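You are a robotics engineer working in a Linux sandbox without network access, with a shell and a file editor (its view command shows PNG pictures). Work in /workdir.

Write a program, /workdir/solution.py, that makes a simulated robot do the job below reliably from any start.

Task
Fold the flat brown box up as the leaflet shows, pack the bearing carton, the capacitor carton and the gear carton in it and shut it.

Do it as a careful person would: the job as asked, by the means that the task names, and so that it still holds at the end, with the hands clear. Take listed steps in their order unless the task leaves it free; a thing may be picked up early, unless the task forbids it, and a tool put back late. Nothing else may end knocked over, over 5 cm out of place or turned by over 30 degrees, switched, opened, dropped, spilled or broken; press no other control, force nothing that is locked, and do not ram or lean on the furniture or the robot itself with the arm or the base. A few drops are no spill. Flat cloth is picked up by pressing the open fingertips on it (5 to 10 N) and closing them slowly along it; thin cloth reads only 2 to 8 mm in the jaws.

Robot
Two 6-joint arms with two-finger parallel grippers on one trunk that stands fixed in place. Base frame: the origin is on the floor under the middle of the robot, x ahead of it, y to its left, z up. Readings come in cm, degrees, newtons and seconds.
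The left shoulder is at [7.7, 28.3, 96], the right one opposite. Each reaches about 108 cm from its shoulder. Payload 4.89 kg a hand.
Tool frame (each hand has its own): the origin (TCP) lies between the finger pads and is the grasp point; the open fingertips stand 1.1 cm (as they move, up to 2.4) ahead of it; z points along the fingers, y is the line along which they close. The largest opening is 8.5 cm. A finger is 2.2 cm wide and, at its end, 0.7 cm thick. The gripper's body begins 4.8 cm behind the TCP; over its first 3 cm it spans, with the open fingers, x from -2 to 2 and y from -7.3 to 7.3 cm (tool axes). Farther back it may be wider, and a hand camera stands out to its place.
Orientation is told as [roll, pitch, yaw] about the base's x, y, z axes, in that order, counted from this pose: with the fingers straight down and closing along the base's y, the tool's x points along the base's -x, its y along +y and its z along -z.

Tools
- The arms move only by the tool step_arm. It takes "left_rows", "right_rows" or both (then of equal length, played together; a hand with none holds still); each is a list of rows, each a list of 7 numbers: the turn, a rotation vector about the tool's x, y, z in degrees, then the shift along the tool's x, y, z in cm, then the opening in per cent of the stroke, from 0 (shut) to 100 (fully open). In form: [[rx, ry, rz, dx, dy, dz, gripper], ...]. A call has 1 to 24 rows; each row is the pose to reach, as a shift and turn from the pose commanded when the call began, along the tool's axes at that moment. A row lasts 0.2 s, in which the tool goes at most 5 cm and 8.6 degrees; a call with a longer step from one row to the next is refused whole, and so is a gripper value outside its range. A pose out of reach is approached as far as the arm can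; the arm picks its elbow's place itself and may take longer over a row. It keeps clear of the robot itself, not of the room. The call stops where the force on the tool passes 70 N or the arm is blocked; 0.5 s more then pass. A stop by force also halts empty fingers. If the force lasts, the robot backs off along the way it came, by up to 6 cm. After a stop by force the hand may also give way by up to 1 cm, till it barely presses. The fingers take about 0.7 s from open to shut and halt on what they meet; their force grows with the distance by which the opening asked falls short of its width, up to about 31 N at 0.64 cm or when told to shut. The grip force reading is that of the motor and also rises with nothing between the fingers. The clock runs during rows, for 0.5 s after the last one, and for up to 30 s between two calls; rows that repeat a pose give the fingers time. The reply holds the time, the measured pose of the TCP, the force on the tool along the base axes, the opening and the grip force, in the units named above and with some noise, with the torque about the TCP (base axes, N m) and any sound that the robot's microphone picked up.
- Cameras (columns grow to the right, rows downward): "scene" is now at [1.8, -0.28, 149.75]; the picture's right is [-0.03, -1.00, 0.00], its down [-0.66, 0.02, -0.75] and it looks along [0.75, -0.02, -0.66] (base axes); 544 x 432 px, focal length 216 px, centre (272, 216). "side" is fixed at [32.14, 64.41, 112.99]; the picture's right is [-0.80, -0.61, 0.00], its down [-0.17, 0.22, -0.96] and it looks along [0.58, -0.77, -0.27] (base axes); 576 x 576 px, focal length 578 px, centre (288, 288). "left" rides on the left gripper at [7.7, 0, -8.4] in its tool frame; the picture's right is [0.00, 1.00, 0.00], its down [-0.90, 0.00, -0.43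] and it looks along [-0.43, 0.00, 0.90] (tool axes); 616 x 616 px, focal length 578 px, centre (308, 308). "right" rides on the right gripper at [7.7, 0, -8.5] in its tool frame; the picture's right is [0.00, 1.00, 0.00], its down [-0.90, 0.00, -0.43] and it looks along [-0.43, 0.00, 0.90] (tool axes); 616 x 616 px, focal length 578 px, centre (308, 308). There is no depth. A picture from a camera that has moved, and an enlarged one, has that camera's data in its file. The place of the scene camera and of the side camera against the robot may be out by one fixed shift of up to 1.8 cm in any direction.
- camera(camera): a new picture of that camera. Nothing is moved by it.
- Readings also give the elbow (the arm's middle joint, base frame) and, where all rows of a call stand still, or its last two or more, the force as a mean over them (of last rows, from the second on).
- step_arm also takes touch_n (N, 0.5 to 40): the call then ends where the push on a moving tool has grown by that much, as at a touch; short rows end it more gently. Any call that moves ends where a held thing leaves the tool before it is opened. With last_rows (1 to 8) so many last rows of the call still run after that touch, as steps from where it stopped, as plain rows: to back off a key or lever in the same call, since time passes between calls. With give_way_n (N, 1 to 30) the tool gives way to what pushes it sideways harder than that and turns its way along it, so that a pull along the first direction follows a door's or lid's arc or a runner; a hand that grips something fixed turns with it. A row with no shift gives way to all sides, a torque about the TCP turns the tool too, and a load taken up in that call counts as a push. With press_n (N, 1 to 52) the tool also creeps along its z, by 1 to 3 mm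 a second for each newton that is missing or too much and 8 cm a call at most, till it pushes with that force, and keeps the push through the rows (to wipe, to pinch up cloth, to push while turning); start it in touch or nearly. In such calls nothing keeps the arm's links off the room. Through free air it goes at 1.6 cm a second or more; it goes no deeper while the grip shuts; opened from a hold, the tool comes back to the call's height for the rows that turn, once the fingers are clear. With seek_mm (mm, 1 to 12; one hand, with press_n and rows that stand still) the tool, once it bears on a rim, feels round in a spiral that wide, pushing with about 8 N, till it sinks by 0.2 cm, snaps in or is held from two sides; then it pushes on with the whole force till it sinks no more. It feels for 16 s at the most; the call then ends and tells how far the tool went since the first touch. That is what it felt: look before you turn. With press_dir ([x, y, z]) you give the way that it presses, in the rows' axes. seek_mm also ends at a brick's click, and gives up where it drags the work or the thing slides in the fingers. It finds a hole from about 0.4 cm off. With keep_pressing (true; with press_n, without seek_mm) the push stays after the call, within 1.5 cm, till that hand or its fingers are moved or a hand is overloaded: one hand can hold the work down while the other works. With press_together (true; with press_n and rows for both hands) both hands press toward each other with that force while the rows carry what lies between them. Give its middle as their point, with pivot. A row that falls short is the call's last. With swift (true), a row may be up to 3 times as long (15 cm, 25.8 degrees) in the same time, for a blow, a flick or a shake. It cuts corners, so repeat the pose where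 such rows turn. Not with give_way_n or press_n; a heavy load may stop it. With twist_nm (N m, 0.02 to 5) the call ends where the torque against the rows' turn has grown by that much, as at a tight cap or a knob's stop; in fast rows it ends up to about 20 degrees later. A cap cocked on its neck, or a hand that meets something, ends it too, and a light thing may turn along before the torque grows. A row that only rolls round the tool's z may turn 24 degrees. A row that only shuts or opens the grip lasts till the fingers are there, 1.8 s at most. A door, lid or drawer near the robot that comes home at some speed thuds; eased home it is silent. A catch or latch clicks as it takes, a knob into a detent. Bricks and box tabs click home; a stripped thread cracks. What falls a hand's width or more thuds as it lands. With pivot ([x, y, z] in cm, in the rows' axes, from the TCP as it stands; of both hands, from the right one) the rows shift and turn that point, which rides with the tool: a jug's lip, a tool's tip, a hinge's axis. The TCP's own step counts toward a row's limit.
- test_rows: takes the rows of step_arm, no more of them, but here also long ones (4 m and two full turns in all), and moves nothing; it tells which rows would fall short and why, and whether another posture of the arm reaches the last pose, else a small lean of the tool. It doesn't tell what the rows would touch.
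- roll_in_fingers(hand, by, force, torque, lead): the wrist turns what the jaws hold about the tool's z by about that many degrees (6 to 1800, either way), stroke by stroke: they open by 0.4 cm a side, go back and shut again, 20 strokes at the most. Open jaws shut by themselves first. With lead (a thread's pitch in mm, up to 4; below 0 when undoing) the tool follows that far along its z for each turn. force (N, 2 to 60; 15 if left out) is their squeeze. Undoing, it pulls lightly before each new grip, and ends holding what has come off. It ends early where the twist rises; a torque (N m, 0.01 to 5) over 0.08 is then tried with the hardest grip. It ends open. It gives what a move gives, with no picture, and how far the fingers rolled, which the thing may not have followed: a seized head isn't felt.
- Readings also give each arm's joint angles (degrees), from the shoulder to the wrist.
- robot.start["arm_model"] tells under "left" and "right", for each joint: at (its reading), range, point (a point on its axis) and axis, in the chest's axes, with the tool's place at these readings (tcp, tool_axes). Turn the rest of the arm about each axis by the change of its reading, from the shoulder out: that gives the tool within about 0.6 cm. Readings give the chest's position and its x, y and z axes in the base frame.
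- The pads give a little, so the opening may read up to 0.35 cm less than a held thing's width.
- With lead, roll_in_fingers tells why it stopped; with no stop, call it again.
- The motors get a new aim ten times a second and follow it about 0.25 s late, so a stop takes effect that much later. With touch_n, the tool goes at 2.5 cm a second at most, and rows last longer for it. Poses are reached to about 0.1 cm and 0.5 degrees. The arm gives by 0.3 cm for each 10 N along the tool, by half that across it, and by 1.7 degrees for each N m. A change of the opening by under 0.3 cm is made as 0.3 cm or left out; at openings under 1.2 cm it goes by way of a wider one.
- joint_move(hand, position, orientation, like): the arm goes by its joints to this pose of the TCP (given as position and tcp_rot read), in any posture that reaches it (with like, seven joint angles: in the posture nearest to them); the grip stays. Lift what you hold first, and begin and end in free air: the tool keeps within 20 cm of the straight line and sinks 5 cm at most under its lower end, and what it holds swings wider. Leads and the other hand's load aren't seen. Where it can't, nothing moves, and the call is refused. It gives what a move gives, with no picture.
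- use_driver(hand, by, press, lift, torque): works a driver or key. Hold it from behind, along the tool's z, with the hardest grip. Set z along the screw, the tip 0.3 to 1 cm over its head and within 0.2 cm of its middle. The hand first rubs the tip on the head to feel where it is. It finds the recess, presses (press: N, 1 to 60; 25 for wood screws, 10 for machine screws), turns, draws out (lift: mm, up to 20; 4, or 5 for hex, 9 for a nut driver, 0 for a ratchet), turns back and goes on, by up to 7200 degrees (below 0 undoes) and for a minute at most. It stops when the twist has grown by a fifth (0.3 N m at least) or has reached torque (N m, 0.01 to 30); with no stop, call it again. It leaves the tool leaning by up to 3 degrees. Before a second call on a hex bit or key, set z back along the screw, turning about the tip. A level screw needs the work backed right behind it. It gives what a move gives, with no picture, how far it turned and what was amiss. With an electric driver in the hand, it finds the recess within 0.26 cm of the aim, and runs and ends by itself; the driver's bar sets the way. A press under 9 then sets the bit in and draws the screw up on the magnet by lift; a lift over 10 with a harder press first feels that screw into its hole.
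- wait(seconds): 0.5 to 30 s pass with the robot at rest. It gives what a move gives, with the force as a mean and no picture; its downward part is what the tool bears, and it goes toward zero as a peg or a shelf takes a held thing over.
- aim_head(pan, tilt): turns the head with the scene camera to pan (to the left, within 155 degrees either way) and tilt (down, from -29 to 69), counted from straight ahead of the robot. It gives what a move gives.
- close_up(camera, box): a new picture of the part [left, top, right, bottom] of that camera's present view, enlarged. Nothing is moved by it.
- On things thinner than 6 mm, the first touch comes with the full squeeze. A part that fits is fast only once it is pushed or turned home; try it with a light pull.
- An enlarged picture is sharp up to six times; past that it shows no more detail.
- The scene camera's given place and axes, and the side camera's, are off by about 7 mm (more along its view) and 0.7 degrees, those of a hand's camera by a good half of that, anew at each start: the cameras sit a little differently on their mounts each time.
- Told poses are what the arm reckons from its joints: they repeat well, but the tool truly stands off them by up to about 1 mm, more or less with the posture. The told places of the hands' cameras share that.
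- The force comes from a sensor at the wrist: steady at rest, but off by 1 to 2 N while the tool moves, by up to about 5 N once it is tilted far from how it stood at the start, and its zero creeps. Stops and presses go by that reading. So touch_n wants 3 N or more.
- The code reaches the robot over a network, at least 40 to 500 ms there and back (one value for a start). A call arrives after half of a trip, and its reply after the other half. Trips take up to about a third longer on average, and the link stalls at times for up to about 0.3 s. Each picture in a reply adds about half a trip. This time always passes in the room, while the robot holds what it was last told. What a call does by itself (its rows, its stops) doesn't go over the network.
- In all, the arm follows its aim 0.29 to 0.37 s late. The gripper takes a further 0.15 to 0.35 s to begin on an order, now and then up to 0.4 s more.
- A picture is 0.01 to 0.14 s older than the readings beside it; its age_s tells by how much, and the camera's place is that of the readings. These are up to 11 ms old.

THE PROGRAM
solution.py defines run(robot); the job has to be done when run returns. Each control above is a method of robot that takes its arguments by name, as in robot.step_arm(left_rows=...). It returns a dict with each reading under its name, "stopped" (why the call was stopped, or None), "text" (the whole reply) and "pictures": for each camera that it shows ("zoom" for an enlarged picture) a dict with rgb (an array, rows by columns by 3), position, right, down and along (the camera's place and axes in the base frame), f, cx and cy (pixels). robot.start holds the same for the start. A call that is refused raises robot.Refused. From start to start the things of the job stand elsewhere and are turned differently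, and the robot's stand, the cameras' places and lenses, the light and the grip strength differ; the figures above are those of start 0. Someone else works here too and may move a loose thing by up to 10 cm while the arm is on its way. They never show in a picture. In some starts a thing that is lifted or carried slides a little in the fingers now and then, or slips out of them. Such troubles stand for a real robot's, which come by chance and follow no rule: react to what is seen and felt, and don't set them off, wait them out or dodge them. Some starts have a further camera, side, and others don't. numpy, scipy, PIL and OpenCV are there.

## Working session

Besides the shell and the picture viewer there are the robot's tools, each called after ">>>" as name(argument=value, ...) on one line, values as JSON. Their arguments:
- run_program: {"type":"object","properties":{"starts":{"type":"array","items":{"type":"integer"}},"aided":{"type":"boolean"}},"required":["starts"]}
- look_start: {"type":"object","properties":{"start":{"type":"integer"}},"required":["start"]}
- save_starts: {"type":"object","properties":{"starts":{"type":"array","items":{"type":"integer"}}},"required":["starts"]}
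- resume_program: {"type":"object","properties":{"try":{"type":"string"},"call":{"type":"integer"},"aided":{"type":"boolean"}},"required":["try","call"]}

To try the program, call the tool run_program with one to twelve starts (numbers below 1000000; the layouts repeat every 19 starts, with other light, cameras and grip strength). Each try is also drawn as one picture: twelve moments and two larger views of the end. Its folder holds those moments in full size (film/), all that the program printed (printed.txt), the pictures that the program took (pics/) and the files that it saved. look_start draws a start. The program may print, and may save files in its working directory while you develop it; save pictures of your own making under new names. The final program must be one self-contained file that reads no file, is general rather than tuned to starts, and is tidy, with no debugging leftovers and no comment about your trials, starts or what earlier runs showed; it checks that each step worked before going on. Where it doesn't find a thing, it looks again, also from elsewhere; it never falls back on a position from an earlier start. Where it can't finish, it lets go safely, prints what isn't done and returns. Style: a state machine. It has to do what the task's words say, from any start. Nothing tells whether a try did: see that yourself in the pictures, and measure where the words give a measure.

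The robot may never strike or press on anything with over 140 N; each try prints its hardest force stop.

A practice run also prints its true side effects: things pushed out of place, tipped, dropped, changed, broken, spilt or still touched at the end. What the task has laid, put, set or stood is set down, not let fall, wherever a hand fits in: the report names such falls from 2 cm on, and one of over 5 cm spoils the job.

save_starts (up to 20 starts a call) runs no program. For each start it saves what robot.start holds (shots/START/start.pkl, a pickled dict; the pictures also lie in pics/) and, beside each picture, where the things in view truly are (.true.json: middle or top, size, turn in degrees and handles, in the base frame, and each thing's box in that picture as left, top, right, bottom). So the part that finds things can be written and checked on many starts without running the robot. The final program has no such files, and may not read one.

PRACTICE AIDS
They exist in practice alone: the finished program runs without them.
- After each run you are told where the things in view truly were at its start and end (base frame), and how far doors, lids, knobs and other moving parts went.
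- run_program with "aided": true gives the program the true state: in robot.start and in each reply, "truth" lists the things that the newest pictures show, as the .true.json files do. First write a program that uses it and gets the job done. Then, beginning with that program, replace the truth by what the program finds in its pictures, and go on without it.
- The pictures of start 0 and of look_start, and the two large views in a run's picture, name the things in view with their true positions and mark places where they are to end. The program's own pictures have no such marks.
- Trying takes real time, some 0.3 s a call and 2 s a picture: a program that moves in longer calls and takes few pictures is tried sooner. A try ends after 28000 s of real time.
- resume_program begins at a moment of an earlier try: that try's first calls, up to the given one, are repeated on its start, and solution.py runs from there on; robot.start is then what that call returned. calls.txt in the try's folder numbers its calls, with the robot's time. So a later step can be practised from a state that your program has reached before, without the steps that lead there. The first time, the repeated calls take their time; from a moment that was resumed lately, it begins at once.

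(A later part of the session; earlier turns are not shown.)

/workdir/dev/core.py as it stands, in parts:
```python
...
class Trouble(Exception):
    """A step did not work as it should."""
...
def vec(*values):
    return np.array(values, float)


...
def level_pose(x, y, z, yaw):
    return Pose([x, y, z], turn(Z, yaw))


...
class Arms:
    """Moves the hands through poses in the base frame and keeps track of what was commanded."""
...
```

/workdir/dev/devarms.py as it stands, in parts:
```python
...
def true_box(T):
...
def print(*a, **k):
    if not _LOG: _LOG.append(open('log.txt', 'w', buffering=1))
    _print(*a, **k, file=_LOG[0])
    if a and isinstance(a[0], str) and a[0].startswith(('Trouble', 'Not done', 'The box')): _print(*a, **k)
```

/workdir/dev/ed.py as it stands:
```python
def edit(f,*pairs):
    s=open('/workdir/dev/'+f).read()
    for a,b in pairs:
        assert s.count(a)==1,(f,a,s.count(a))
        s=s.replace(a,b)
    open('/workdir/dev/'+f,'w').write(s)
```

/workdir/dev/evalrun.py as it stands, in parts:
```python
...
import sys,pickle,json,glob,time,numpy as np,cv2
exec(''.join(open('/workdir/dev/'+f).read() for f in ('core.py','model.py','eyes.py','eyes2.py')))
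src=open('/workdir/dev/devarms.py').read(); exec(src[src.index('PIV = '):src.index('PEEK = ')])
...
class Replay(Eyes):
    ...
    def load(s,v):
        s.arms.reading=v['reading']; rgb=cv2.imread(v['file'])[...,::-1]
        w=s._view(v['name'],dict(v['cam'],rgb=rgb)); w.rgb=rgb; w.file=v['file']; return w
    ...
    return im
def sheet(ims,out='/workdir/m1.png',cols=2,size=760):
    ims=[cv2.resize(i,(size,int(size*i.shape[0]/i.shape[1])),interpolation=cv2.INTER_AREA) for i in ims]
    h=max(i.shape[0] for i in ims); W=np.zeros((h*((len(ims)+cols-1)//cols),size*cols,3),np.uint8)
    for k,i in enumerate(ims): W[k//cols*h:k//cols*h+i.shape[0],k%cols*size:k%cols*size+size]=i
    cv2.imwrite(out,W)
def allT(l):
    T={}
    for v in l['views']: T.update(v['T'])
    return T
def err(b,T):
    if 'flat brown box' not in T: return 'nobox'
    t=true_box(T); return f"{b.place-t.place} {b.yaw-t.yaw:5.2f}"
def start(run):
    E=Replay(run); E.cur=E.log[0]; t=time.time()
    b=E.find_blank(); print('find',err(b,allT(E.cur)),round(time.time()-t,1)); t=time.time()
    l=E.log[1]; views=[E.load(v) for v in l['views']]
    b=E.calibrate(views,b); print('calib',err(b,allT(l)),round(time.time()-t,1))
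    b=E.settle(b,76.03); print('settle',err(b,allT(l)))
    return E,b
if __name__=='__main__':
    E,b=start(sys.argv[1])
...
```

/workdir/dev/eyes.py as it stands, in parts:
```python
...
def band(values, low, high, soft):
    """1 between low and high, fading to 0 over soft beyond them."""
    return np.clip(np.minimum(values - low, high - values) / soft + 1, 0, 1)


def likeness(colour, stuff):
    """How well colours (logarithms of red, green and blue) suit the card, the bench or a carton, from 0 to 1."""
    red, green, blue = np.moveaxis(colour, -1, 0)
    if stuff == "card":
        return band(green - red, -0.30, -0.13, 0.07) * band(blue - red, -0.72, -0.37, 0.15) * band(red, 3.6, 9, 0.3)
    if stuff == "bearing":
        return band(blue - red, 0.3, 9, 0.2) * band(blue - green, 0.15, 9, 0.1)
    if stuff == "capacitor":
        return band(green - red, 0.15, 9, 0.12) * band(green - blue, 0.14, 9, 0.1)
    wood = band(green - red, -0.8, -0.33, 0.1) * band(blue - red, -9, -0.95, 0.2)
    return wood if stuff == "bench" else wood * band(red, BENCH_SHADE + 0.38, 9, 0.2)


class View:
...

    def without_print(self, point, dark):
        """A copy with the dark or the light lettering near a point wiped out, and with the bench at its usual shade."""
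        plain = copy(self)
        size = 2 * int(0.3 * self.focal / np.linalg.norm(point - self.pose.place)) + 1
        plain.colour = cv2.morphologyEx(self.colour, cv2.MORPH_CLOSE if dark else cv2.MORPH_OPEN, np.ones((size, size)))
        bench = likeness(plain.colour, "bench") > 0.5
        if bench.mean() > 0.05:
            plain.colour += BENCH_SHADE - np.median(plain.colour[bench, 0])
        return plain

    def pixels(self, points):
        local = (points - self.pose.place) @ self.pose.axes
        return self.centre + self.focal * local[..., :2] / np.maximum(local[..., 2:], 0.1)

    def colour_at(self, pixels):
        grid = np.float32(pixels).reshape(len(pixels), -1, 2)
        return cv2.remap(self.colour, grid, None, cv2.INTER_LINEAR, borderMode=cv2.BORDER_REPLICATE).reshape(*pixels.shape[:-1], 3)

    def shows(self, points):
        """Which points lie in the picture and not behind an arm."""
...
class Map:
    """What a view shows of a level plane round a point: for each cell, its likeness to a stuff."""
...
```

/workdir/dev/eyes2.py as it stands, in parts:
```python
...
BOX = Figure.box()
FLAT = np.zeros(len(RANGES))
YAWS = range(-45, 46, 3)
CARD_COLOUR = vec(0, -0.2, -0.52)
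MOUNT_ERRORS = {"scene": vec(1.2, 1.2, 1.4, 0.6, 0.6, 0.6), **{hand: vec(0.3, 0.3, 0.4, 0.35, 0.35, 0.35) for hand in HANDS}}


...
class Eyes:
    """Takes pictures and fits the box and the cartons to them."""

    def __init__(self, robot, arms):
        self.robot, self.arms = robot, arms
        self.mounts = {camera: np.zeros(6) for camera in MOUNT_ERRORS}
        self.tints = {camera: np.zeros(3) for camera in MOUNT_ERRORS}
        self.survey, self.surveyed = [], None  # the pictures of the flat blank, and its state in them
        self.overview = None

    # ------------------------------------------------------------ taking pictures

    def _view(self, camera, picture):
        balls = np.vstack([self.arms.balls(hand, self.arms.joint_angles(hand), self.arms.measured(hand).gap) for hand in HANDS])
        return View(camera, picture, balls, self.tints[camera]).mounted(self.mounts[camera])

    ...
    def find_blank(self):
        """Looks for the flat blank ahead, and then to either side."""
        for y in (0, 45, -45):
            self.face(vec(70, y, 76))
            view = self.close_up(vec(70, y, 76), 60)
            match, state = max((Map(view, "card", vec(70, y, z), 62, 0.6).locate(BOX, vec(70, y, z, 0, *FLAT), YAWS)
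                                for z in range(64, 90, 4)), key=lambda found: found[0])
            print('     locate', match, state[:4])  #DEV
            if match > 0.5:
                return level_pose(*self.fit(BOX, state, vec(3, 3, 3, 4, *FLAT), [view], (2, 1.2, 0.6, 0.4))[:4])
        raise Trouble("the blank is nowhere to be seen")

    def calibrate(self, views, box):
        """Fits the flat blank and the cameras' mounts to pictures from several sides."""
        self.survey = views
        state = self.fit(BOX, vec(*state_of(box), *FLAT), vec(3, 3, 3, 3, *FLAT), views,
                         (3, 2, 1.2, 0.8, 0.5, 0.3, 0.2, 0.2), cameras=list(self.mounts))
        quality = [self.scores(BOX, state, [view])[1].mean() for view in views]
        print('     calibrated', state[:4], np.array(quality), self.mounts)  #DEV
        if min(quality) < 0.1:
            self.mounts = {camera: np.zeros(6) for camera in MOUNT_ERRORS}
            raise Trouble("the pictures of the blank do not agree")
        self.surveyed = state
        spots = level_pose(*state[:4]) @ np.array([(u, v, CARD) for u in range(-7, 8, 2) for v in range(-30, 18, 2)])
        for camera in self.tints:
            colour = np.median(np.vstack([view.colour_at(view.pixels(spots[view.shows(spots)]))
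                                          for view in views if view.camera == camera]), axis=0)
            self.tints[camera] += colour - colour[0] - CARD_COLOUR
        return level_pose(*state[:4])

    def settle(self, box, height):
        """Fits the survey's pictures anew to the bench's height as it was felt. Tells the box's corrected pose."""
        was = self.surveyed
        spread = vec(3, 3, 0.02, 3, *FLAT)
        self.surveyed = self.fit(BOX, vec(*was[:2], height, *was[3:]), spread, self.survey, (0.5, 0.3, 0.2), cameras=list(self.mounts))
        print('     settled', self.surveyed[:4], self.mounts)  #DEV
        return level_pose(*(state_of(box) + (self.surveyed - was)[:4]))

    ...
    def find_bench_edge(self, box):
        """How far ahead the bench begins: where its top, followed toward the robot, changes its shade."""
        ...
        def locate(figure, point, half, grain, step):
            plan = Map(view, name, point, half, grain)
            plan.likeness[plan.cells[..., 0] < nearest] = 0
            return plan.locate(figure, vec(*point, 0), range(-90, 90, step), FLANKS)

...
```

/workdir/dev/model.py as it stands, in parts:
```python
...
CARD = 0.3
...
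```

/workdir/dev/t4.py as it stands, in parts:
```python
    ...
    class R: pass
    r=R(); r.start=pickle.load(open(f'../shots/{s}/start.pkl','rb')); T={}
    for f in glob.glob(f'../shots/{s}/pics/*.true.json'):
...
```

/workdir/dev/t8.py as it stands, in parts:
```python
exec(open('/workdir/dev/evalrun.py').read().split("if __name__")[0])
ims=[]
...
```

>>> save_starts(starts=[520,521,522,523,524,525,526,527,528,529,530,531,532,533,534,535,536,537,538,539])

```text
shots/520: start.pkl, pics/000_scene.true.json, pics/000_right.true.json, pics/000_left.true.json, pics/000_side.true.json
shots/521: start.pkl, pics/000_scene.true.json, pics/000_right.true.json, pics/000_left.true.json, pics/000_side.true.json
shots/522: start.pkl, pics/000_scene.true.json, pics/000_right.true.json, pics/000_left.true.json, pics/000_side.true.json
shots/523: start.pkl, pics/000_scene.true.json, pics/000_right.true.json, pics/000_left.true.json, pics/000_side.true.json
shots/524: start.pkl, pics/000_scene.true.json, pics/000_right.true.json, pics/000_left.true.json, pics/000_side.true.json
shots/525: start.pkl, pics/000_scene.true.json, pics/000_right.true.json, pics/000_left.true.json, pics/000_side.true.json
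shots/526: start.pkl, pics/000_scene.true.json, pics/000_right.true.json, pics/000_left.true.json, pics/000_side.true.json
shots/527: start.pkl, pics/000_scene.true.json, pics/000_right.true.json, pics/000_left.true.json, pics/000_side.true.json
shots/528: start.pkl, pics/000_scene.true.json, pics/000_right.true.json, pics/000_left.true.json, pics/000_side.true.json
shots/529: start.pkl, pics/000_scene.true.json, pics/000_right.true.json, pics/000_left.true.json, pics/000_side.true.json
shots/530: start.pkl, pics/000_scene.true.json, pics/000_right.true.json, pics/000_left.true.json, pics/000_side.true.json
shots/531: start.pkl, pics/000_scene.true.json, pics/000_right.true.json, pics/000_left.true.json, pics/000_side.true.json
shots/532: start.pkl, pics/000_scene.true.json, pics/000_right.true.json, pics/000_left.true.json, pics/000_side.true.json
shots/533: start.pkl, pics/000_scene.true.json, pics/000_right.true.json, pics/000_left.true.json, pics/000_side.true.json
shots/534: start.pkl, pics/000_scene.true.json, pics/000_right.true.json, pics/000_left.true.json, pics/000_side.true.json
shots/535: start.pkl, pics/000_scene.true.json, pics/000_right.true.json, pics/000_left.true.json, pics/000_side.true.json
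shots/536: start.pkl, pics/000_scene.true.json, pics/000_right.true.json, pics/000_left.true.json, pics/000_side.true.json
shots/537: start.pkl, pics/000_scene.true.json, pics/000_right.true.json, pics/000_left.true.json, pics/000_side.true.json
shots/538: start.pkl, pics/000_scene.true.json, pics/000_right.true.json, pics/000_left.true.json, pics/000_side.true.json
shots/539: start.pkl, pics/000_scene.true.json, pics/000_right.true.json, pics/000_left.true.json, pics/000_side.true.json
```

>>> save_starts(starts=[540,541,542,543,544,545,546,547,548,549,550,551,552,553,554,555,556,557,558,238])

```text
shots/540: start.pkl, pics/000_scene.true.json, pics/000_right.true.json, pics/000_left.true.json, pics/000_side.true.json
shots/541: start.pkl, pics/000_scene.true.json, pics/000_right.true.json, pics/000_left.true.json, pics/000_side.true.json
shots/542: start.pkl, pics/000_scene.true.json, pics/000_right.true.json, pics/000_left.true.json, pics/000_side.true.json
shots/543: start.pkl, pics/000_scene.true.json, pics/000_right.true.json, pics/000_left.true.json, pics/000_side.true.json
shots/544: start.pkl, pics/000_scene.true.json, pics/000_right.true.json, pics/000_left.true.json, pics/000_side.true.json
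shots/545: start.pkl, pics/000_scene.true.json, pics/000_right.true.json, pics/000_left.true.json, pics/000_side.true.json
shots/546: start.pkl, pics/000_scene.true.json, pics/000_right.true.json, pics/000_left.true.json, pics/000_side.true.json
shots/547: start.pkl, pics/000_scene.true.json, pics/000_right.true.json, pics/000_left.true.json, pics/000_side.true.json
shots/548: start.pkl, pics/000_scene.true.json, pics/000_right.true.json, pics/000_left.true.json, pics/000_side.true.json
shots/549: start.pkl, pics/000_scene.true.json, pics/000_right.true.json, pics/000_left.true.json, pics/000_side.true.json
shots/550: start.pkl, pics/000_scene.true.json, pics/000_right.true.json, pics/000_left.true.json, pics/000_side.true.json
shots/551: start.pkl, pics/000_scene.true.json, pics/000_right.true.json, pics/000_left.true.json, pics/000_side.true.json
shots/552: start.pkl, pics/000_scene.true.json, pics/000_right.true.json, pics/000_left.true.json, pics/000_side.true.json
shots/553: start.pkl, pics/000_scene.true.json, pics/000_right.true.json, pics/000_left.true.json, pics/000_side.true.json
shots/554: start.pkl, pics/000_scene.true.json, pics/000_right.true.json, pics/000_left.true.json, pics/000_side.true.json
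shots/555: start.pkl, pics/000_scene.true.json, pics/000_right.true.json, pics/000_left.true.json, pics/000_side.true.json
shots/556: start.pkl, pics/000_scene.true.json, pics/000_right.true.json, pics/000_left.true.json, pics/000_side.true.json
shots/557: start.pkl, pics/000_scene.true.json, pics/000_right.true.json, pics/000_left.true.json, pics/000_side.true.json
shots/558: start.pkl, pics/000_scene.true.json, pics/000_right.true.json, pics/000_left.true.json, pics/000_side.true.json
shots/238: start.pkl, pics/000_scene.true.json, pics/000_right.true.json, pics/000_left.true.json, pics/000_side.true.json
```

```bash
cd /workdir/dev; cat > t9.py <<'EOF'
import sys,pickle,json,glob,os
sys.argv=sys.argv[:1]
exec(open('evalrun.py').read().split("if __name__")[0])
rows=[]
for d in sorted(glob.glob('/workdir/shots/*'),key=lambda p:int(os.path.basename(p))):
    S=pickle.load(open(d+'/start.pkl','rb'))
    T={}
    for c in ('scene','left','right','side'):
        f=f'{d}/pics/000_{c}.true.json'
        if os.path.exists(f): T.update({t['name'].replace('flat brown box ',''):t for t in json.load(open(f))['things']})
    if 'flat brown box' not in T: print(d,'nobox'); continue
    b=true_box(T)
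    class R: start=S
    E=Eyes(R,Arms(R))
    spots=b@np.array([(u,v,CARD) for u in range(-7,8,2) for v in range(-30,18,2)])
    for cam in ('scene','left','right'):
        v=E._view(cam,S['pictures'][cam]); s=spots[v.shows(spots)]
        if len(s)<15: continue
        c=np.median(v.colour_at(v.pixels(s)),axis=0)
        rows.append((int(os.path.basename(d)),cam,c[0],c[1]-c[0],c[2]-c[0],len(s)))
pickle.dump(rows,open('/tmp/cols.pkl','wb'))
for cam in ('scene','left','right'):
    a=np.array([r[2:5] for r in rows if r[1]==cam]); print(cam,len(a),'mean',a.mean(0),'sd',a.std(0),'min',a.min(0),'max',a.max(0))
import matplotlib; matplotlib.use('Agg'); import matplotlib.pyplot as P
f,ax=P.subplots(1,2,figsize=(12,5))
for cam in ('scene','left','right'):
    a=np.array([r[2:5] for r in rows if r[1]==cam]); ax[0].plot(a[:,2],a[:,1],'.',label=cam); ax[1].plot(a[:,2],a[:,0],'.')
ax[0].plot([-.72,-.37,-.37,-.72,-.72],[-.3,-.3,-.13,-.13,-.3]); ax[0].legend(); P.savefig('/workdir/m1.png')
EOF
python t9.py
```

```text
scene 99 mean [ 5.11 -0.18 -0.48] sd [0.12 0.04 0.07] min [ 4.79 -0.27 -0.64] max [ 5.4  -0.09 -0.29]
left 82 mean [ 5.34 -0.17 -0.46] sd [0.11 0.03 0.07] min [ 5.09 -0.26 -0.63] max [ 5.56 -0.05 -0.22]
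right 97 mean [ 5.25 -0.17 -0.45] sd [0.12 0.03 0.07] min [ 4.79 -0.26 -0.61] max [ 5.47 -0.09 -0.3 ]Traceback (most recent call last):
  File "/workdir/dev/t9.py", line 24, in <module>
    import matplotlib; matplotlib.use('Agg'); import matplotlib.pyplot as P
    ^^^^^^^^^^^^^^^^^
ModuleNotFoundError: No module named 'matplotlib'
```

```bash
cd /workdir/dev; python -c "
import pickle,numpy as np
rows=pickle.load(open('/tmp/cols.pkl','rb'))
for k,name in ((2,'red'),(3,'g-r'),(4,'b-r')):
    s=sorted(rows,key=lambda r:r[k]); print(name)
    for r in s[:4]+s[-7:]: print('  ',r[0],r[1],np.round(r[2:5],2),r[5])
"
```

```text
red
   517 right [ 4.79 -0.14 -0.41] 81
   518 scene [ 4.79 -0.22 -0.54] 192
   505 scene [ 4.79 -0.16 -0.37] 192
   8 scene [ 4.85 -0.17 -0.46] 192
   109 left [ 5.48 -0.17 -0.43] 17
   506 left [ 5.52 -0.18 -0.47] 21
   510 left [ 5.55 -0.2  -0.46] 32
   503 left [ 5.56 -0.15 -0.4 ] 57
   115 left [ 5.56 -0.12 -0.38] 20
   552 left [ 5.56 -0.15 -0.42] 20
   501 left [ 5.56 -0.14 -0.43] 20
g-r
   547 scene [ 5.23 -0.27 -0.64] 192
   111 scene [ 4.93 -0.26 -0.62] 192
   106 right [ 5.43 -0.26 -0.61] 68
   111 left [ 5.3  -0.26 -0.63] 38
   515 scene [ 5.03 -0.11 -0.35] 192
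   109 scene [ 5.19 -0.09 -0.34] 192
   238 scene [ 5.07 -0.09 -0.29] 183
   238 left [ 5.38 -0.09 -0.35] 51
   530 left [ 5.38 -0.09 -0.33] 79
   4 right [ 5.27 -0.09 -0.3 ] 119
   108 left [ 5.44 -0.05 -0.22] 20
b-r
   547 scene [ 5.23 -0.27 -0.64] 192
   111 left [ 5.3  -0.26 -0.63] 38
   111 scene [ 4.93 -0.26 -0.62] 192
   106 right [ 5.43 -0.26 -0.61] 68
   545 right [ 5.17 -0.12 -0.33] 97
   522 right [ 5.28 -0.12 -0.33] 80
   505 right [ 5.22 -0.11 -0.32] 81
   503 right [ 5.26 -0.12 -0.32] 118
   4 right [ 5.27 -0.09 -0.3 ] 119
   238 scene [ 5.07 -0.09 -0.29] 183
   108 left [ 5.44 -0.05 -0.22] 20
```

```bash
cd /workdir/dev; cat ed.py; cat evalall.py; cp eyes.py old/eyes_050.py; cp eyes2.py old/eyes2_050.py; cp job.py old/job_050.py; python - <<'EOF'
from ed import edit
edit('eyes.py',
('''    if stuff == "card":
''','''    if stuff == "tinted card":  # as a camera may show it whose colour cast is not yet known
        return band(green - red, -0.30, -0.05, 0.05) * band(blue - red, -0.75, -0.2, 0.1) * band(red, 3.6, 9, 0.3)
    if stuff == "card":
'''))
edit('eyes2.py',
('''        self.mounts = {camera: np.zeros(6) for camera in MOUNT_ERRORS}
        self.tints = {camera: np.zeros(3) for camera in MOUNT_ERRORS}
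        self.survey, self.surveyed = [], None  # the pictures of the flat blank, and its state in them
''','''        self.mounts, self.tints = {}, {}  # how each camera sits on its mount, and its colour cast
        self.survey, self.surveyed = [], None  # the pictures of the flat blank, and its state in them
'''),
('''        """Looks for the flat blank ahead, and then to either side."""
''','''        """Looks for the flat blank ahead, and then to either side, taking nothing as known of the cameras."""
        self.mounts = {camera: np.zeros(6) for camera in MOUNT_ERRORS}
        self.tints = {camera: np.zeros(3) for camera in MOUNT_ERRORS}
'''),
('''            match, state = max((Map(view, "card", vec(70, y, z), 62, 0.6).locate(BOX, vec(70, y, z, 0, *FLAT), YAWS)
''','''            match, state = max((Map(view, "tinted card", vec(70, y, z), 62, 0.6).locate(BOX, vec(70, y, z, 0, *FLAT), YAWS)
'''),
('''            if match > 0.5:
''','''            if match > 0.5:
                self.balance([view], level_pose(*state[:4]))
'''),
('''    def calibrate(self, views, box):
        """Fits the flat blank and the cameras' mounts to pictures from several sides."""
        self.survey = views
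''','''    def balance(self, views, box):
        """Learns the cameras' colour casts from the flat blank, and takes them out of the pictures."""
        spots = box @ np.array([(u, v, CARD) for u in range(-6, 7, 2) for v in range(-28, 16, 2)])
        for camera in {view.camera for view in views}:
            own = [view for view in views if view.camera == camera]
            colours = np.vstack([view.colour_at(view.pixels(spots))[view.shows(spots)] for view in own])
            if len(colours) < 20:
                raise Trouble(f"the {camera} camera does not show the blank")
            colour = np.median(colours, axis=0)
            cast = colour - colour[0] - CARD_COLOUR
            self.tints[camera] += cast
            for view in own:
                view.colour -= cast

    def calibrate(self, views, box):
        """Fits the flat blank and the cameras' mounts to pictures from several sides."""
        self.survey = views
        self.balance(views, box)
'''),
('''            self.mounts = {camera: np.zeros(6) for camera in MOUNT_ERRORS}
            raise Trouble("the pictures of the blank do not agree")
        self.surveyed = state
        spots = level_pose(*state[:4]) @ np.array([(u, v, CARD) for u in range(-7, 8, 2) for v in range(-30, 18, 2)])
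        for camera in self.tints:
            colour = np.median(np.vstack([view.colour_at(view.pixels(spots[view.shows(spots)]))
                                          for view in views if view.camera == camera]), axis=0)
            self.tints[camera] += colour - colour[0] - CARD_COLOUR
''','''            raise Trouble("the pictures of the blank do not agree")
        self.surveyed = state
'''))
EOF
cat > t10.py <<'EOF'
"""replay find+calibrate of runs, with extra casts"""
import sys,os
runs=sys.argv[1:]; sys.argv=sys.argv[:1]
exec(open('/workdir/dev/evalrun.py').read().split("if __name__")[0])
_p=print
def print(*a,**k): OUT.append(a)
from multiprocessing import Pool
def one(job):
    global OUT
    run,target=job; OUT=[]
    cv2.setNumThreads(1)
    E=Replay(run)
    lg=[l for l in E.log if l['kind']=='measure']
    old=lg[0]['tints'] if lg else None
    def load(v):
        E.arms.reading=v['reading']; rgb=cv2.imread(v['file'])[...,::-1].astype(float)
        if target is not None and old is not None:
            have=CARD_COLOUR+old[v['name']]
            g=np.exp(vec(0,*target)-have); g/=g.mean()
            rgb=np.clip((rgb+6)*g-6,0,255)
        return E._view(v['name'],dict(v['cam'],rgb=rgb))
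    E.load=load; E.cur=E.log[0]; t=time.process_time()
    try:
        b=E.find_blank(); o=f"{run} {target} m{OUT[-1][1]:.2f} find {err(b,allT(E.cur))} {time.process_time()-t:.1f}s"
        if E.log[1]['kind']!='calibrate': return o
        l=E.log[1]; views=[E.load(v) for v in l['views']]
        b=E.calibrate(views,b); q=OUT[-1][2].min(); b=E.settle(b,76.03); edge=E.find_bench_edge(b)
        return o+f" q{q:.2f} settle {err(b,allT(l))} edge {edge:.1f} dtint {max(abs(E.tints[c]-old[c]).max() for c in old) if target is None else 0:.3f}"
    except Trouble as e: return f"{run} {target} TROUBLE {e} {OUT[-1][1:3]}"
jobs=[(r,t) for r in runs for t in (None,(-0.05,-0.2),(-0.3,-0.72),(-0.08,-0.55),(-0.26,-0.36))]
with Pool(os.cpu_count()) as p:
    for o in p.imap(one,jobs): _p(o)
EOF
nproc; time python t10.py 050_start238 050_start222 050_start223 050_start224 050_start225
```

```text
def edit(f,*pairs):
    s=open('/workdir/dev/'+f).read()
    for a,b in pairs:
        assert s.count(a)==1,(f,a,s.count(a))
        s=s.replace(a,b)
    open('/workdir/dev/'+f,'w').write(s)
import sys
exec(open('/workdir/dev/evalrun.py').read().split("if __name__")[0])
SH={n:''.join(w[0] for w in n.split()) for n in RANGES}; SH.update({'far wing':'fwg','near wing':'nwg','flap':'flap','lid':'lid'})
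E,b=start(sys.argv[1]); only=[int(a) for a in sys.argv[2:]]; ims=[]
EXTRA=lambda l:{'near wing','far wing'} if l['unsure']=={'lid'} else set()
W=lambda i:set().union(*[l.get('unsure',set()) for l in E.log[:i+1]])
TA={n:0.0 for n in RANGES}; angles=dict(TA)
for i,l in enumerate(E.log):
    if l['kind']!='measure' or (only and i not in only): continue
    E.cur=l; T=allT(l); t=time.time()
    guess=Pose(*l['box']); guess.place[2]=76.03
    try: b,a=E.measure(l['views'][-1]['name'],guess,l['angles'],set(l['unsure'])|EXTRA(l),W(i))
    except Trouble as e: print(i,'TROUBLE',e); continue
    ta=true_angles(T,{n:np.nan for n in RANGES})
    q=E.report
    print(i,l['state'][:12],err(b,T),f"q{q[0]:.2f} {q[1]:.2f}",' '.join(f"{SH[n]}={a[n]:.0f}/{ta[n]:.0f}" for n in RANGES if n in l['unsure']|EXTRA(l) or abs(a[n]-ta[n])>2.5),q[2] or '',round(time.time()-t,1))
    if only: ims+=[draw(v,BOX,q[4]) for v in q[3]]
if only: sheet(ims)
2
050_start238 None m0.93 find [ 0.4  -0.33  1.08] -0.00 0.4s
050_start238 (-0.05, -0.2) m0.93 find [ 0.4  -0.33  1.08] -0.00 0.4s
050_start238 (-0.3, -0.72) m0.93 find [ 0.4  -0.33  1.08] -0.00 0.5s
050_start238 (-0.08, -0.55) m0.93 find [ 0.4  -0.33  1.08] -0.00 0.5s
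050_start238 (-0.26, -0.36) m0.93 find [ 0.4  -0.33  1.08] -0.00 0.5s
050_start222 None m0.93 find [-1.5   0.88  1.94]  0.42 0.6s q0.45 settle [0.1  0.09 0.03]  0.06 edge 63.2 dtint 0.003
050_start222 (-0.05, -0.2) TROUBLE the pictures of the blank do not agree (array([90.53, -4.82, 67.86,  9.49]), array([-0.16, -0.39, -0.41, -0.53, -0.5 , -0.38, -0.53]))
050_start222 (-0.3, -0.72) m0.92 find [-1.55  0.88  1.99]  0.44 0.6s q0.45 settle [0.1  0.09 0.03]  0.06 edge 63.2 dtint 0.000
050_start222 (-0.08, -0.55) m0.86 find [-1.48  0.89  1.91]  0.43 0.6s q0.45 settle [0.1  0.09 0.03]  0.06 edge 63.2 dtint 0.000
050_start222 (-0.26, -0.36) m0.94 find [-1.5   0.88  1.94]  0.42 0.6s q0.45 settle [0.1  0.09 0.03]  0.06 edge 63.2 dtint 0.000
050_start223 None m0.94 find [ 2.04 -0.11  1.19] -0.37 0.6s q0.44 settle [-0.08  0.01  0.03]  0.05 edge 57.9 dtint 0.003
050_start223 (-0.05, -0.2) m0.66 find [ 2.06 -0.11  1.18] -0.35 0.6s q0.44 settle [-0.08  0.01  0.03]  0.05 edge 57.9 dtint 0.000
050_start223 (-0.3, -0.72) m0.90 find [ 2.04 -0.11  1.19] -0.37 0.6s q0.44 settle [-0.08  0.01  0.03]  0.05 edge 57.9 dtint 0.000
050_start223 (-0.08, -0.55) m0.94 find [ 2.04 -0.11  1.19] -0.37 0.6s q0.44 settle [-0.08  0.01  0.03]  0.05 edge 57.9 dtint 0.000
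050_start223 (-0.26, -0.36) m0.95 find [ 2.04 -0.11  1.19] -0.37 0.6s q0.44 settle [-0.08  0.01  0.03]  0.05 edge 57.9 dtint 0.000
050_start224 None m0.91 find [ 0.5  -0.57 -0.87]  0.50 0.6s q0.41 settle [-0.14  0.03  0.03] -0.02 edge 63.1 dtint 0.004
050_start224 (-0.05, -0.2) m0.68 find [ 0.5  -0.57 -0.86]  0.50 0.6s q0.40 settle [-0.14  0.03  0.03] -0.02 edge 63.1 dtint 0.000
050_start224 (-0.3, -0.72) m0.84 find [ 0.52 -0.57 -0.89]  0.50 0.5s q0.41 settle [-0.14  0.03  0.03] -0.02 edge 63.1 dtint 0.000
050_start224 (-0.08, -0.55) m0.91 find [ 0.5  -0.57 -0.87]  0.51 0.6s q0.41 settle [-0.14  0.03  0.03] -0.03 edge 63.1 dtint 0.000
050_start224 (-0.26, -0.36) m0.91 find [ 0.52 -0.57 -0.88]  0.51 0.5s q0.41 settle [-0.14  0.03  0.03] -0.03 edge 63.1 dtint 0.000
050_start225 None m0.94 find [-1.57 -1.4   1.29]  0.06 0.5s q0.47 settle [ 0.05 -0.03  0.03] -0.06 edge 57.8 dtint 0.009
050_start225 (-0.05, -0.2) m0.73 find [-1.56 -1.41  1.28]  0.05 0.6s q0.47 settle [ 0.05 -0.03  0.03] -0.06 edge 57.8 dtint 0.000
050_start225 (-0.3, -0.72) m0.82 find [-1.57 -1.4   1.29]  0.06 0.5s q0.47 settle [ 0.05 -0.03  0.03] -0.06 edge 57.8 dtint 0.000
050_start225 (-0.08, -0.55) m0.93 find [-1.57 -1.4   1.29]  0.06 0.6s q0.47 settle [ 0.05 -0.03  0.03] -0.06 edge 57.8 dtint 0.000
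050_start225 (-0.26, -0.36) m0.94 find [-1.57 -1.4   1.29]  0.06 0.6s q0.47 settle [ 0.05 -0.03  0.03] -0.06 edge 57.8 dtint 0.000
real	0m18.027s
user	0m33.953s
sys	0m0.569s
```

```bash
cd /workdir/dev; python - <<'EOF'
from ed import edit
edit('eyes.py',
('''    if stuff == "tinted card":  # as a camera may show it whose colour cast is not yet known
        return band(green - red, -0.30, -0.05, 0.05) * band(blue - red, -0.75, -0.2, 0.1) * band(red, 3.6, 9, 0.3)
''',''),
('''    def without_print(self, point, dark):
''','''    def without_cast(self, cast):
        neutral = copy(self)
        neutral.colour = self.colour - np.float32(cast)
        return neutral

    def without_print(self, point, dark):
'''))
edit('eyes2.py',
('''CARD_COLOUR = vec(0, -0.2, -0.52)
''','''CARD_COLOUR = vec(0, -0.2, -0.52)
CASTS = np.outer([-1, 0, 1, 2], [0, 0.06, 0.15])  # the colour casts that a camera may have, from warm to cold
'''),
('''            match, state = max((Map(view, "tinted card", vec(70, y, z), 62, 0.6).locate(BOX, vec(70, y, z, 0, *FLAT), YAWS)
                                for z in range(64, 90, 4)), key=lambda found: found[0])
''','''            found = [Map(view.without_cast(cast), "card", vec(70, y, z), 62, 0.6).locate(BOX, vec(70, y, z, 0, *FLAT), YAWS)
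                     for cast, z in product(CASTS, range(64, 90, 4))]
            match, state = max(found, key=lambda pair: pair[0])
'''))
EOF
time python t10.py 050_start238 050_start222 050_start223 050_start224 050_start225 050_start226 050_start227 050_start228 050_start230 050_start231 050_start233 050_start248 045_start21{1,2,3,4,5,6,7,8,9} 045_start22{0,1,9} > /tmp/o.txt; grep -c . /tmp/o.txt; grep TROUBLE /tmp/o.txt; grep None /tmp/o.txt; awk '{for(i=1;i<=NF;i++) if($i ~ /^m0/) print $i}' /tmp/o.txt | sort | head -5
```

```text
120
050_start238 None m0.95 find [ 0.4  -0.33  1.08] -0.00 1.9s
050_start222 None m0.94 find [-1.5   0.88  1.94]  0.42 2.0s q0.45 settle [0.1  0.09 0.03]  0.06 edge 63.2 dtint 0.003
050_start223 None m0.95 find [ 2.04 -0.11  1.19] -0.37 2.0s q0.44 settle [-0.08  0.01  0.03]  0.05 edge 57.9 dtint 0.003
050_start224 None m0.91 find [ 0.5  -0.57 -0.87]  0.50 2.0s q0.41 settle [-0.14  0.03  0.03] -0.02 edge 63.1 dtint 0.004
050_start225 None m0.94 find [-1.57 -1.4   1.29]  0.06 2.0s q0.47 settle [ 0.05 -0.03  0.03] -0.06 edge 57.8 dtint 0.009
050_start226 None m0.93 find [-0.44 -0.77  2.87]  0.38 2.0s q0.45 settle [-0.02 -0.12  0.03]  0.32 edge 63.0 dtint 0.005
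050_start227 None m0.98 find [0.92 0.46 0.58]  0.02 2.0s q0.46 settle [-0.14  0.05  0.03]  0.12 edge 47.9 dtint 0.018
050_start228 None m0.95 find [0.07 0.2  1.82]  0.26 2.0s q0.45 settle [ 0.03 -0.02  0.03] -0.17 edge 63.1 dtint 0.005
050_start230 None m0.93 find [-0.19  0.18 -0.35] -0.11 2.0s q0.45 settle [-0.15  0.14  0.03]  0.16 edge 62.7 dtint 0.005
050_start231 None m0.95 find [0.23 1.3  1.39]  0.44 2.0s q0.45 settle [0.06 0.05 0.03]  0.14 edge 57.9 dtint 0.009
050_start233 None m0.92 find [-0.32  2.49 -1.02]  0.06 2.0s q0.44 settle [ 0.06 -0.01  0.03] -0.04 edge 43.0 dtint 0.002
050_start248 None m0.97 find [ 0.66 -0.24  1.02]  0.09 2.1s q0.45 settle [0.06 0.1  0.03] -0.39 edge 58.1 dtint 0.007
045_start211 None m0.95 find [-1.35 -0.95  0.1 ] -0.21 2.0s q0.45 settle [-0.05  0.    0.03] -0.11 edge 62.8 dtint 0.003
045_start212 None m0.95 find [0.62 0.54 1.  ]  0.50 2.0s q0.45 settle [-0.05  0.09  0.03]  0.22 edge 57.8 dtint 0.008
045_start213 None m0.92 find [ 0.86  1.88 -1.56]  0.49 2.0s q0.45 settle [ 0.1  -0.1   0.03]  0.31 edge 48.2 dtint 0.003
045_start214 None m0.94 find [ 1.14 -1.72  0.79] -0.51 2.1s q0.39 settle [-0.08 -0.05  0.03] -0.17 edge 42.9 dtint 0.006
045_start215 None m0.94 find [-0.12  0.2  -1.57] -0.34 2.1s q0.46 settle [ 0.11 -0.01  0.03]  0.19 edge 53.2 dtint 0.012
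045_start216 None m0.92 find [-1.5  -0.09 -0.84]  0.04 2.1s q0.45 settle [0.05 0.01 0.03] -0.34 edge 53.0 dtint 0.005
045_start217 None m0.98 find [0.21 1.46 0.29]  0.02 2.2s q0.45 settle [0.03 0.02 0.03]  0.06 edge 52.9 dtint 0.006
045_start218 None m0.94 find [ 2.29 -0.45  0.97]  0.65 2.1s q0.45 settle [ 0.03 -0.13  0.03]  0.09 edge 48.2 dtint 0.003
045_start219 None m0.97 find [ 1.95 -0.4   1.08] -0.41 2.0s q0.45 settle [-0.01 -0.05  0.03] -0.08 edge 58.0 dtint 0.010
045_start220 None m0.94 find [ 0.63 -0.09  0.78]  0.12 2.0s q0.45 settle [ 0.04 -0.03  0.03] -0.12 edge 47.9 dtint 0.012
045_start221 None m0.90 find [-1.01  0.66 -1.07] -0.30 2.0s q0.46 settle [0.   0.06 0.03]  0.12 edge 53.3 dtint 0.004
045_start229 None m0.98 find [-0.41 -1.41  0.96] -0.03 2.1s q0.47 settle [-0.06  0.04  0.03] -0.16 edge 58.0 dtint 0.007
m0.67
m0.73
m0.74
m0.74
m0.75
real	3m3.600s
user	5m54.085s
sys	0m3.883s
```

```bash
cd /workdir/runs; for r in 050_start224 050_start228 050_start222; do echo "#### $r"; sed -n '/== place_blank/,/== fold_front_ears/p' $r/log.txt | cut -c1-210; done
```

```text
#### 050_start224
== place_blank 17.8
     look#2 [76.46 14.73 75.8 ] -5.1 err[-0.14  0.03 -0.2 ] 0.08 q0.48 0.48   0.1s
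     settled [76.46 14.73 76.02 -5.31] {'scene': array([-0.45,  0.14, -1.16,  0.06, -0.08,  0.57]), 'left': array([ 0.17,  0.02, -0.59,  0.07, -0.29, -0.09]), 'right': array([ 0.32,  0.01, -0.28,  0.05,  0.24, 
bench t=31.1 | l tip[ 0.01 21.04  0.02] e[-0.02  0.    0.  ] F[ 0.08 -0.9   0.8 ] g0.0 | r tip[  0.   -35.04  -0.01] e[-0.04  0.1   0.  ] F[-0.1  -0.01  0.9 ] g0.0
{'left': np.float64(76.04), 'right': np.float64(76.01)}
squeezed 0.0 0.005316067462735667 t=37.9 | l tip[ 0.01 19.4   0.06] e[ 0.02  0.15 -0.01] F[-0.07  1.86  0.6 ] g0.0 | r tip[ -0.01 -33.35   0.05] e[-0.   -0.01  0.01] F[ 0.18 -3.47  0.33] g0.0
carried t=42.0 | l tip[ 0.06 19.38  0.12] e[0.06 0.12 0.05] F[ 0.4  3.1 -0.4] g0.0 | r tip[ -0.04 -33.38   0.01] e[-0.04 -0.03 -0.03] F[ 1.  -5.2  0.7] g0.0
     look#3 [72.32 16.55 76.02] -0.1 err[-0.18 -0.05  0.02] -0.00 q0.53 0.53   0.2s
== fold_sides 47.2
edge t=73.7 | l tip[-14.45   0.95   0.02] e[ 0.   -0.04  0.02] F[ 0.1 -0.7  0.4] g0.0
     look#4 [72.87 16.5  76.02] -1.1 err[-0.13  0.    0.02] 0.08 q0.40 0.52 ns=-1/0  0.5s
Trouble with folding up the sides: the near side stands at -1 degrees.
== recover 78.7
     look#5 [72.5  15.86 76.02] -1.0 err[-0.1  -0.04  0.02] 0.15 q0.43 0.52 ns=-0/0  0.5s
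== fold_sides 88.1
edge t=115.0 | l tip[-14.39   1.03   0.22] e[0.   0.04 0.1 ] F[-2.68 -0.94  0.3 ] g0.0
     look#6 [72.95 15.85 76.02] -1.4 err[-0.15  0.05  0.02] 0.29 q0.40 0.52 ns=-0/0  0.6s
Trouble with folding up the sides: the near side stands at -0 degrees.
== recover 120.0
     look#7 [72.61 15.21 76.02] -1.2 err[-0.09  0.01  0.02] -0.03 q0.44 0.52 ns=-0/0  0.7s
== fold_sides 129.8
edge t=157.7 | l tip[-14.39   1.08   0.18] e[0.   0.08 0.06] F[-2.3  -0.25  1.2 ] g0.0
     look#8 [73.1  15.24 76.02] -1.7 err[-0.1   0.04  0.02] 0.09 q0.42 0.49 ns=18/19  0.6s
swept t=199.7 | l tip[-6.87  1.08  2.15] e[-0.13  0.08  0.32] F[-7.55  0.2   8.83] g0.0
     >  box[ 0.1  -0.03  0.08] yaw -2.0 tilt 0 nS=146 nFE=-28 nBE=-28 unseen:FLAP,nW,fW
     look#9 [73.09 15.23 76.02] -1.8 err[-0.11  0.03  0.02] 0.03 q0.49 0.50 ns=88/88 nfe=-13/-13 nbe=-14/-13  2.9s
edge t=221.3 | l tip[14.61  1.22  0.05] e[0.   0.22 0.  ] F[ 1.83 -0.84  1.7 ] g0.0
     look#10 [72.78 15.25 76.02] -1.2 err[-0.12 -0.05  0.02] 0.04 q0.40 0.50 fs=18/20  0.5s
swept t=263.2 | l tip[7.02 0.92 2.28] e[ 0.26 -0.08  0.45] F[6.97 0.14 7.5 ] g0.0
     >  box[0.02 0.05 0.08] yaw -1.0 tilt 0 nS=87 fS=144 nFE=-13 fFE=-23 nBE=-13 fBE=-23 unseen:FLAP,nW,fW
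     look#11 [72.73 15.27 76.02] -0.9 err[-0.17 -0.03  0.02] 0.20 q0.50 0.49 fs=86/86 ffe=-11/-10 fbe=-10/-10  2.6s
== fold_front_ears 268.6
#### 050_start228
== place_blank 19.7
     look#2 [81.06  0.29 75.79] -18.9 err[ 0.06 -0.01 -0.21] -0.08 q0.47 0.48   0.1s
     settled [ 81.03   0.28  76.02 -18.9 ] {'scene': array([ 0.34,  0.26,  0.55, -0.59, -0.1 ,  0.26]), 'left': array([-0.23, -0.04, -0.67,  0.03,  0.1 , -0.02]), 'right': array([-0.12, -0.09, -0.27,  0.26, -0.
bench t=33.6 | l tip[ 0.05 21.02  0.03] e[ 0.01 -0.01  0.  ] F[-0.88 -0.83  0.3 ] g0.0 | r tip[  0.1  -35.17  -0.03] e[ 0.05 -0.02  0.  ] F[0.25 0.82 1.6 ] g0.0
{'left': np.float64(76.05), 'right': np.float64(75.99)}
squeezed 0.0 -0.30705602003207705 t=41.1 | l tip[ 0.02 19.35  0.09] e[0.02 0.1  0.01] F[ 0.03  2.1  -0.64] g0.0 | r tip[  0.06 -33.38   0.02] e[ 0.06 -0.03  0.  ] F[ 0.47 -2.17  0.86] g0.0
carried t=45.4 | l tip[-0.06 19.29  0.03] e[-0.06  0.04 -0.05] F[-0.5  2.3 -0.9] g0.0 | r tip[  0.1  -33.43   0.05] e[ 0.1  -0.08  0.03] F[ 0.  -3.   0.8] g0.0
     look#3 [72.68 16.45 76.02] -0.3 err[-0.02 -0.05  0.02] 0.14 q0.52 0.52   0.1s
== fold_sides 51.0
edge t=78.8 | l tip[-14.49   0.91   0.1 ] e[-0.   -0.07  0.1 ] F[-2.7   0.38  0.5 ] g0.0
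     look#4 [73.23 16.45 76.02] -1.3 err[0.03 0.05 0.02] -0.13 q0.40 0.52 ns=1/3  0.6s
Trouble with folding up the sides: the near side stands at 1 degrees.
== recover 84.1
     look#5 [72.81 15.7  76.02] -0.9 err[0.01 0.   0.02] 0.17 q0.44 0.52 ns=2/3  0.7s
== fold_sides 94.6
edge t=123.4 | l tip[-14.46   0.95   0.15] e[-0.   -0.03  0.03] F[-3.1   0.05 -1.3 ] g0.0
     look#6 [73.26 15.7  76.02] -1.4 err[ 0.06 -0.    0.02] -0.22 q0.41 0.48 ns=18/20  0.7s
swept t=166.8 | l tip[-6.9   0.94  2.14] e[-0.17 -0.05  0.32] F[-9.12  1.32  6.64] g0.0
     >  box[0.04 0.   0.08] yaw -2.0 tilt 0 nS=146 nFE=-28 nBE=-28 unseen:FLAP,nW,fW
     look#7 [73.3  15.72 76.02] -1.6 err[0.   0.02 0.02] 0.09 q0.49 0.48 ns=88/87 nfe=-13/-13 nbe=-13/-13  2.8s
edge t=189.9 | l tip[14.52  0.76  0.15] e[-0.   -0.23  0.15] F[ 1.21 -0.27 -1.1 ] g0.0
     look#8 [72.97 15.74 76.02] -1.0 err[-0.03  0.04  0.02] 0.14 q0.37 0.48 fs=19/19  0.5s
swept t=233.0 | l tip[6.9  1.06 2.38] e[0.16 0.08 0.56] F[ 6.5  -0.56  5.95] g0.0
     >  box[-0.07 -0.04  0.08] yaw -1.0 tilt 0 nS=87 fS=144 nFE=-13 fFE=-22 nBE=-13 fBE=-22 unseen:FLAP,nW,fW
     look#9 [72.9  15.75 76.02] -0.7 err[-0.    0.05  0.02] -0.05 q0.46 0.46 fs=86/86 ffe=-10/-9 fbe=-10/-9  2.8s
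== fold_front_ears 238.8
#### 050_start222
== place_blank 14.7
     look#2 [79.74 -8.18 76.17] 9.1 err[0.04 0.12 0.17] -0.04 q0.48 0.48   0.1s
     settled [79.79 -8.21 76.07  9.18] {'scene': array([ 0.51, -0.68,  2.11, -0.39,  0.13,  0.13]), 'left': array([-0.07, -0.1 , -0.84,  0.04, -0.05, -0.28]), 'right': array([ 0.1 , -0.2 , -0.03,  0.3 , -0.11, 
bench t=27.0 | l tip[-0.06 21.03 -0.  ] e[-0.04 -0.02  0.  ] F[ 0.28 -0.15  0.4 ] g0.0 | r tip[ -0.04 -35.16  -0.  ] e[-0.01 -0.    0.  ] F[-0.44 -0.23  0.8 ] g0.0
{'left': np.float64(76.07000000000001), 'right': np.float64(76.07000000000001)}
squeezed -0.10000000000000002 0.17122965278440047 t=35.9 | l tip[ 0.   19.22  0.04] e[-0.    0.07 -0.01] F[-0.18  3.32  0.39] g0.0 | r tip[ -0.05 -33.39   0.03] e[-0.04 -0.12 -0.02] F[ 0.1  -3.12 -0.4 ] g0.0
carried t=39.8 | l tip[-0.03 19.15 -0.  ] e[-0.04 -0.   -0.05] F[-0.2  2.1  2.4] g0.0 | r tip[ -0.08 -33.42   0.02] e[-0.08 -0.15 -0.03] F[ 0.1 -3.8 -0.6] g0.0
     look#3 [72.41 16.32 76.07] 0.0 err[ 0.01 -0.08  0.07] 0.05 q0.53 0.53   0.1s
== fold_sides 44.7
edge t=68.0 | l tip[-14.54   1.01  -0.04] e[-0.    0.01 -0.04] F[ 0.3 -0.  -0.3] g0.0
     look#4 [72.84 16.32 76.07] -0.5 err[0.04 0.02 0.07] 0.12 q0.43 0.49 ns=19/20  0.5s
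swept t=108.6 | l tip[-6.92  0.99  2.06] e[-0.19 -0.01  0.23] F[-9.58  0.66  8.03] g0.0
     >  box[-0.04 -0.02  0.03] yaw -1.0 tilt 0 nS=148 nFE=-33 nBE=-33 unseen:FLAP,nW,fW
     look#5 [72.87 16.29 76.07] -0.7 err[ 0.07 -0.01  0.07] -0.06 q0.47 0.51 ns=89/88 nfe=-17/-17 nbe=-17/-16  3.4s
edge t=128.8 | l tip[14.46  0.97  0.01] e[-0.   -0.03 -0.02] F[2.   0.32 0.8 ] g0.0
     look#6 [72.54 16.33 76.07] 0.0 err[0.04 0.03 0.07] 0.10 q0.42 0.52 fs=20/19  0.6s
swept t=169.3 | l tip[6.95 1.03 2.3 ] e[0.18 0.03 0.47] F[ 5.03 -0.04  8.64] g0.0
     >  box[-0.04  0.07  0.03] yaw 0.0 tilt 0 nS=88 fS=144 nFE=-16 fFE=-21 nBE=-16 fBE=-21 unseen:FLAP,nW,fW
     look#7 [72.51 16.37 76.07] 0.1 err[ 0.01 -0.03  0.07] 0.15 q0.48 0.50 fs=85/86 ffe=-9/-9 fbe=-10/-9  3.3s
== fold_front_ears 174.1
```

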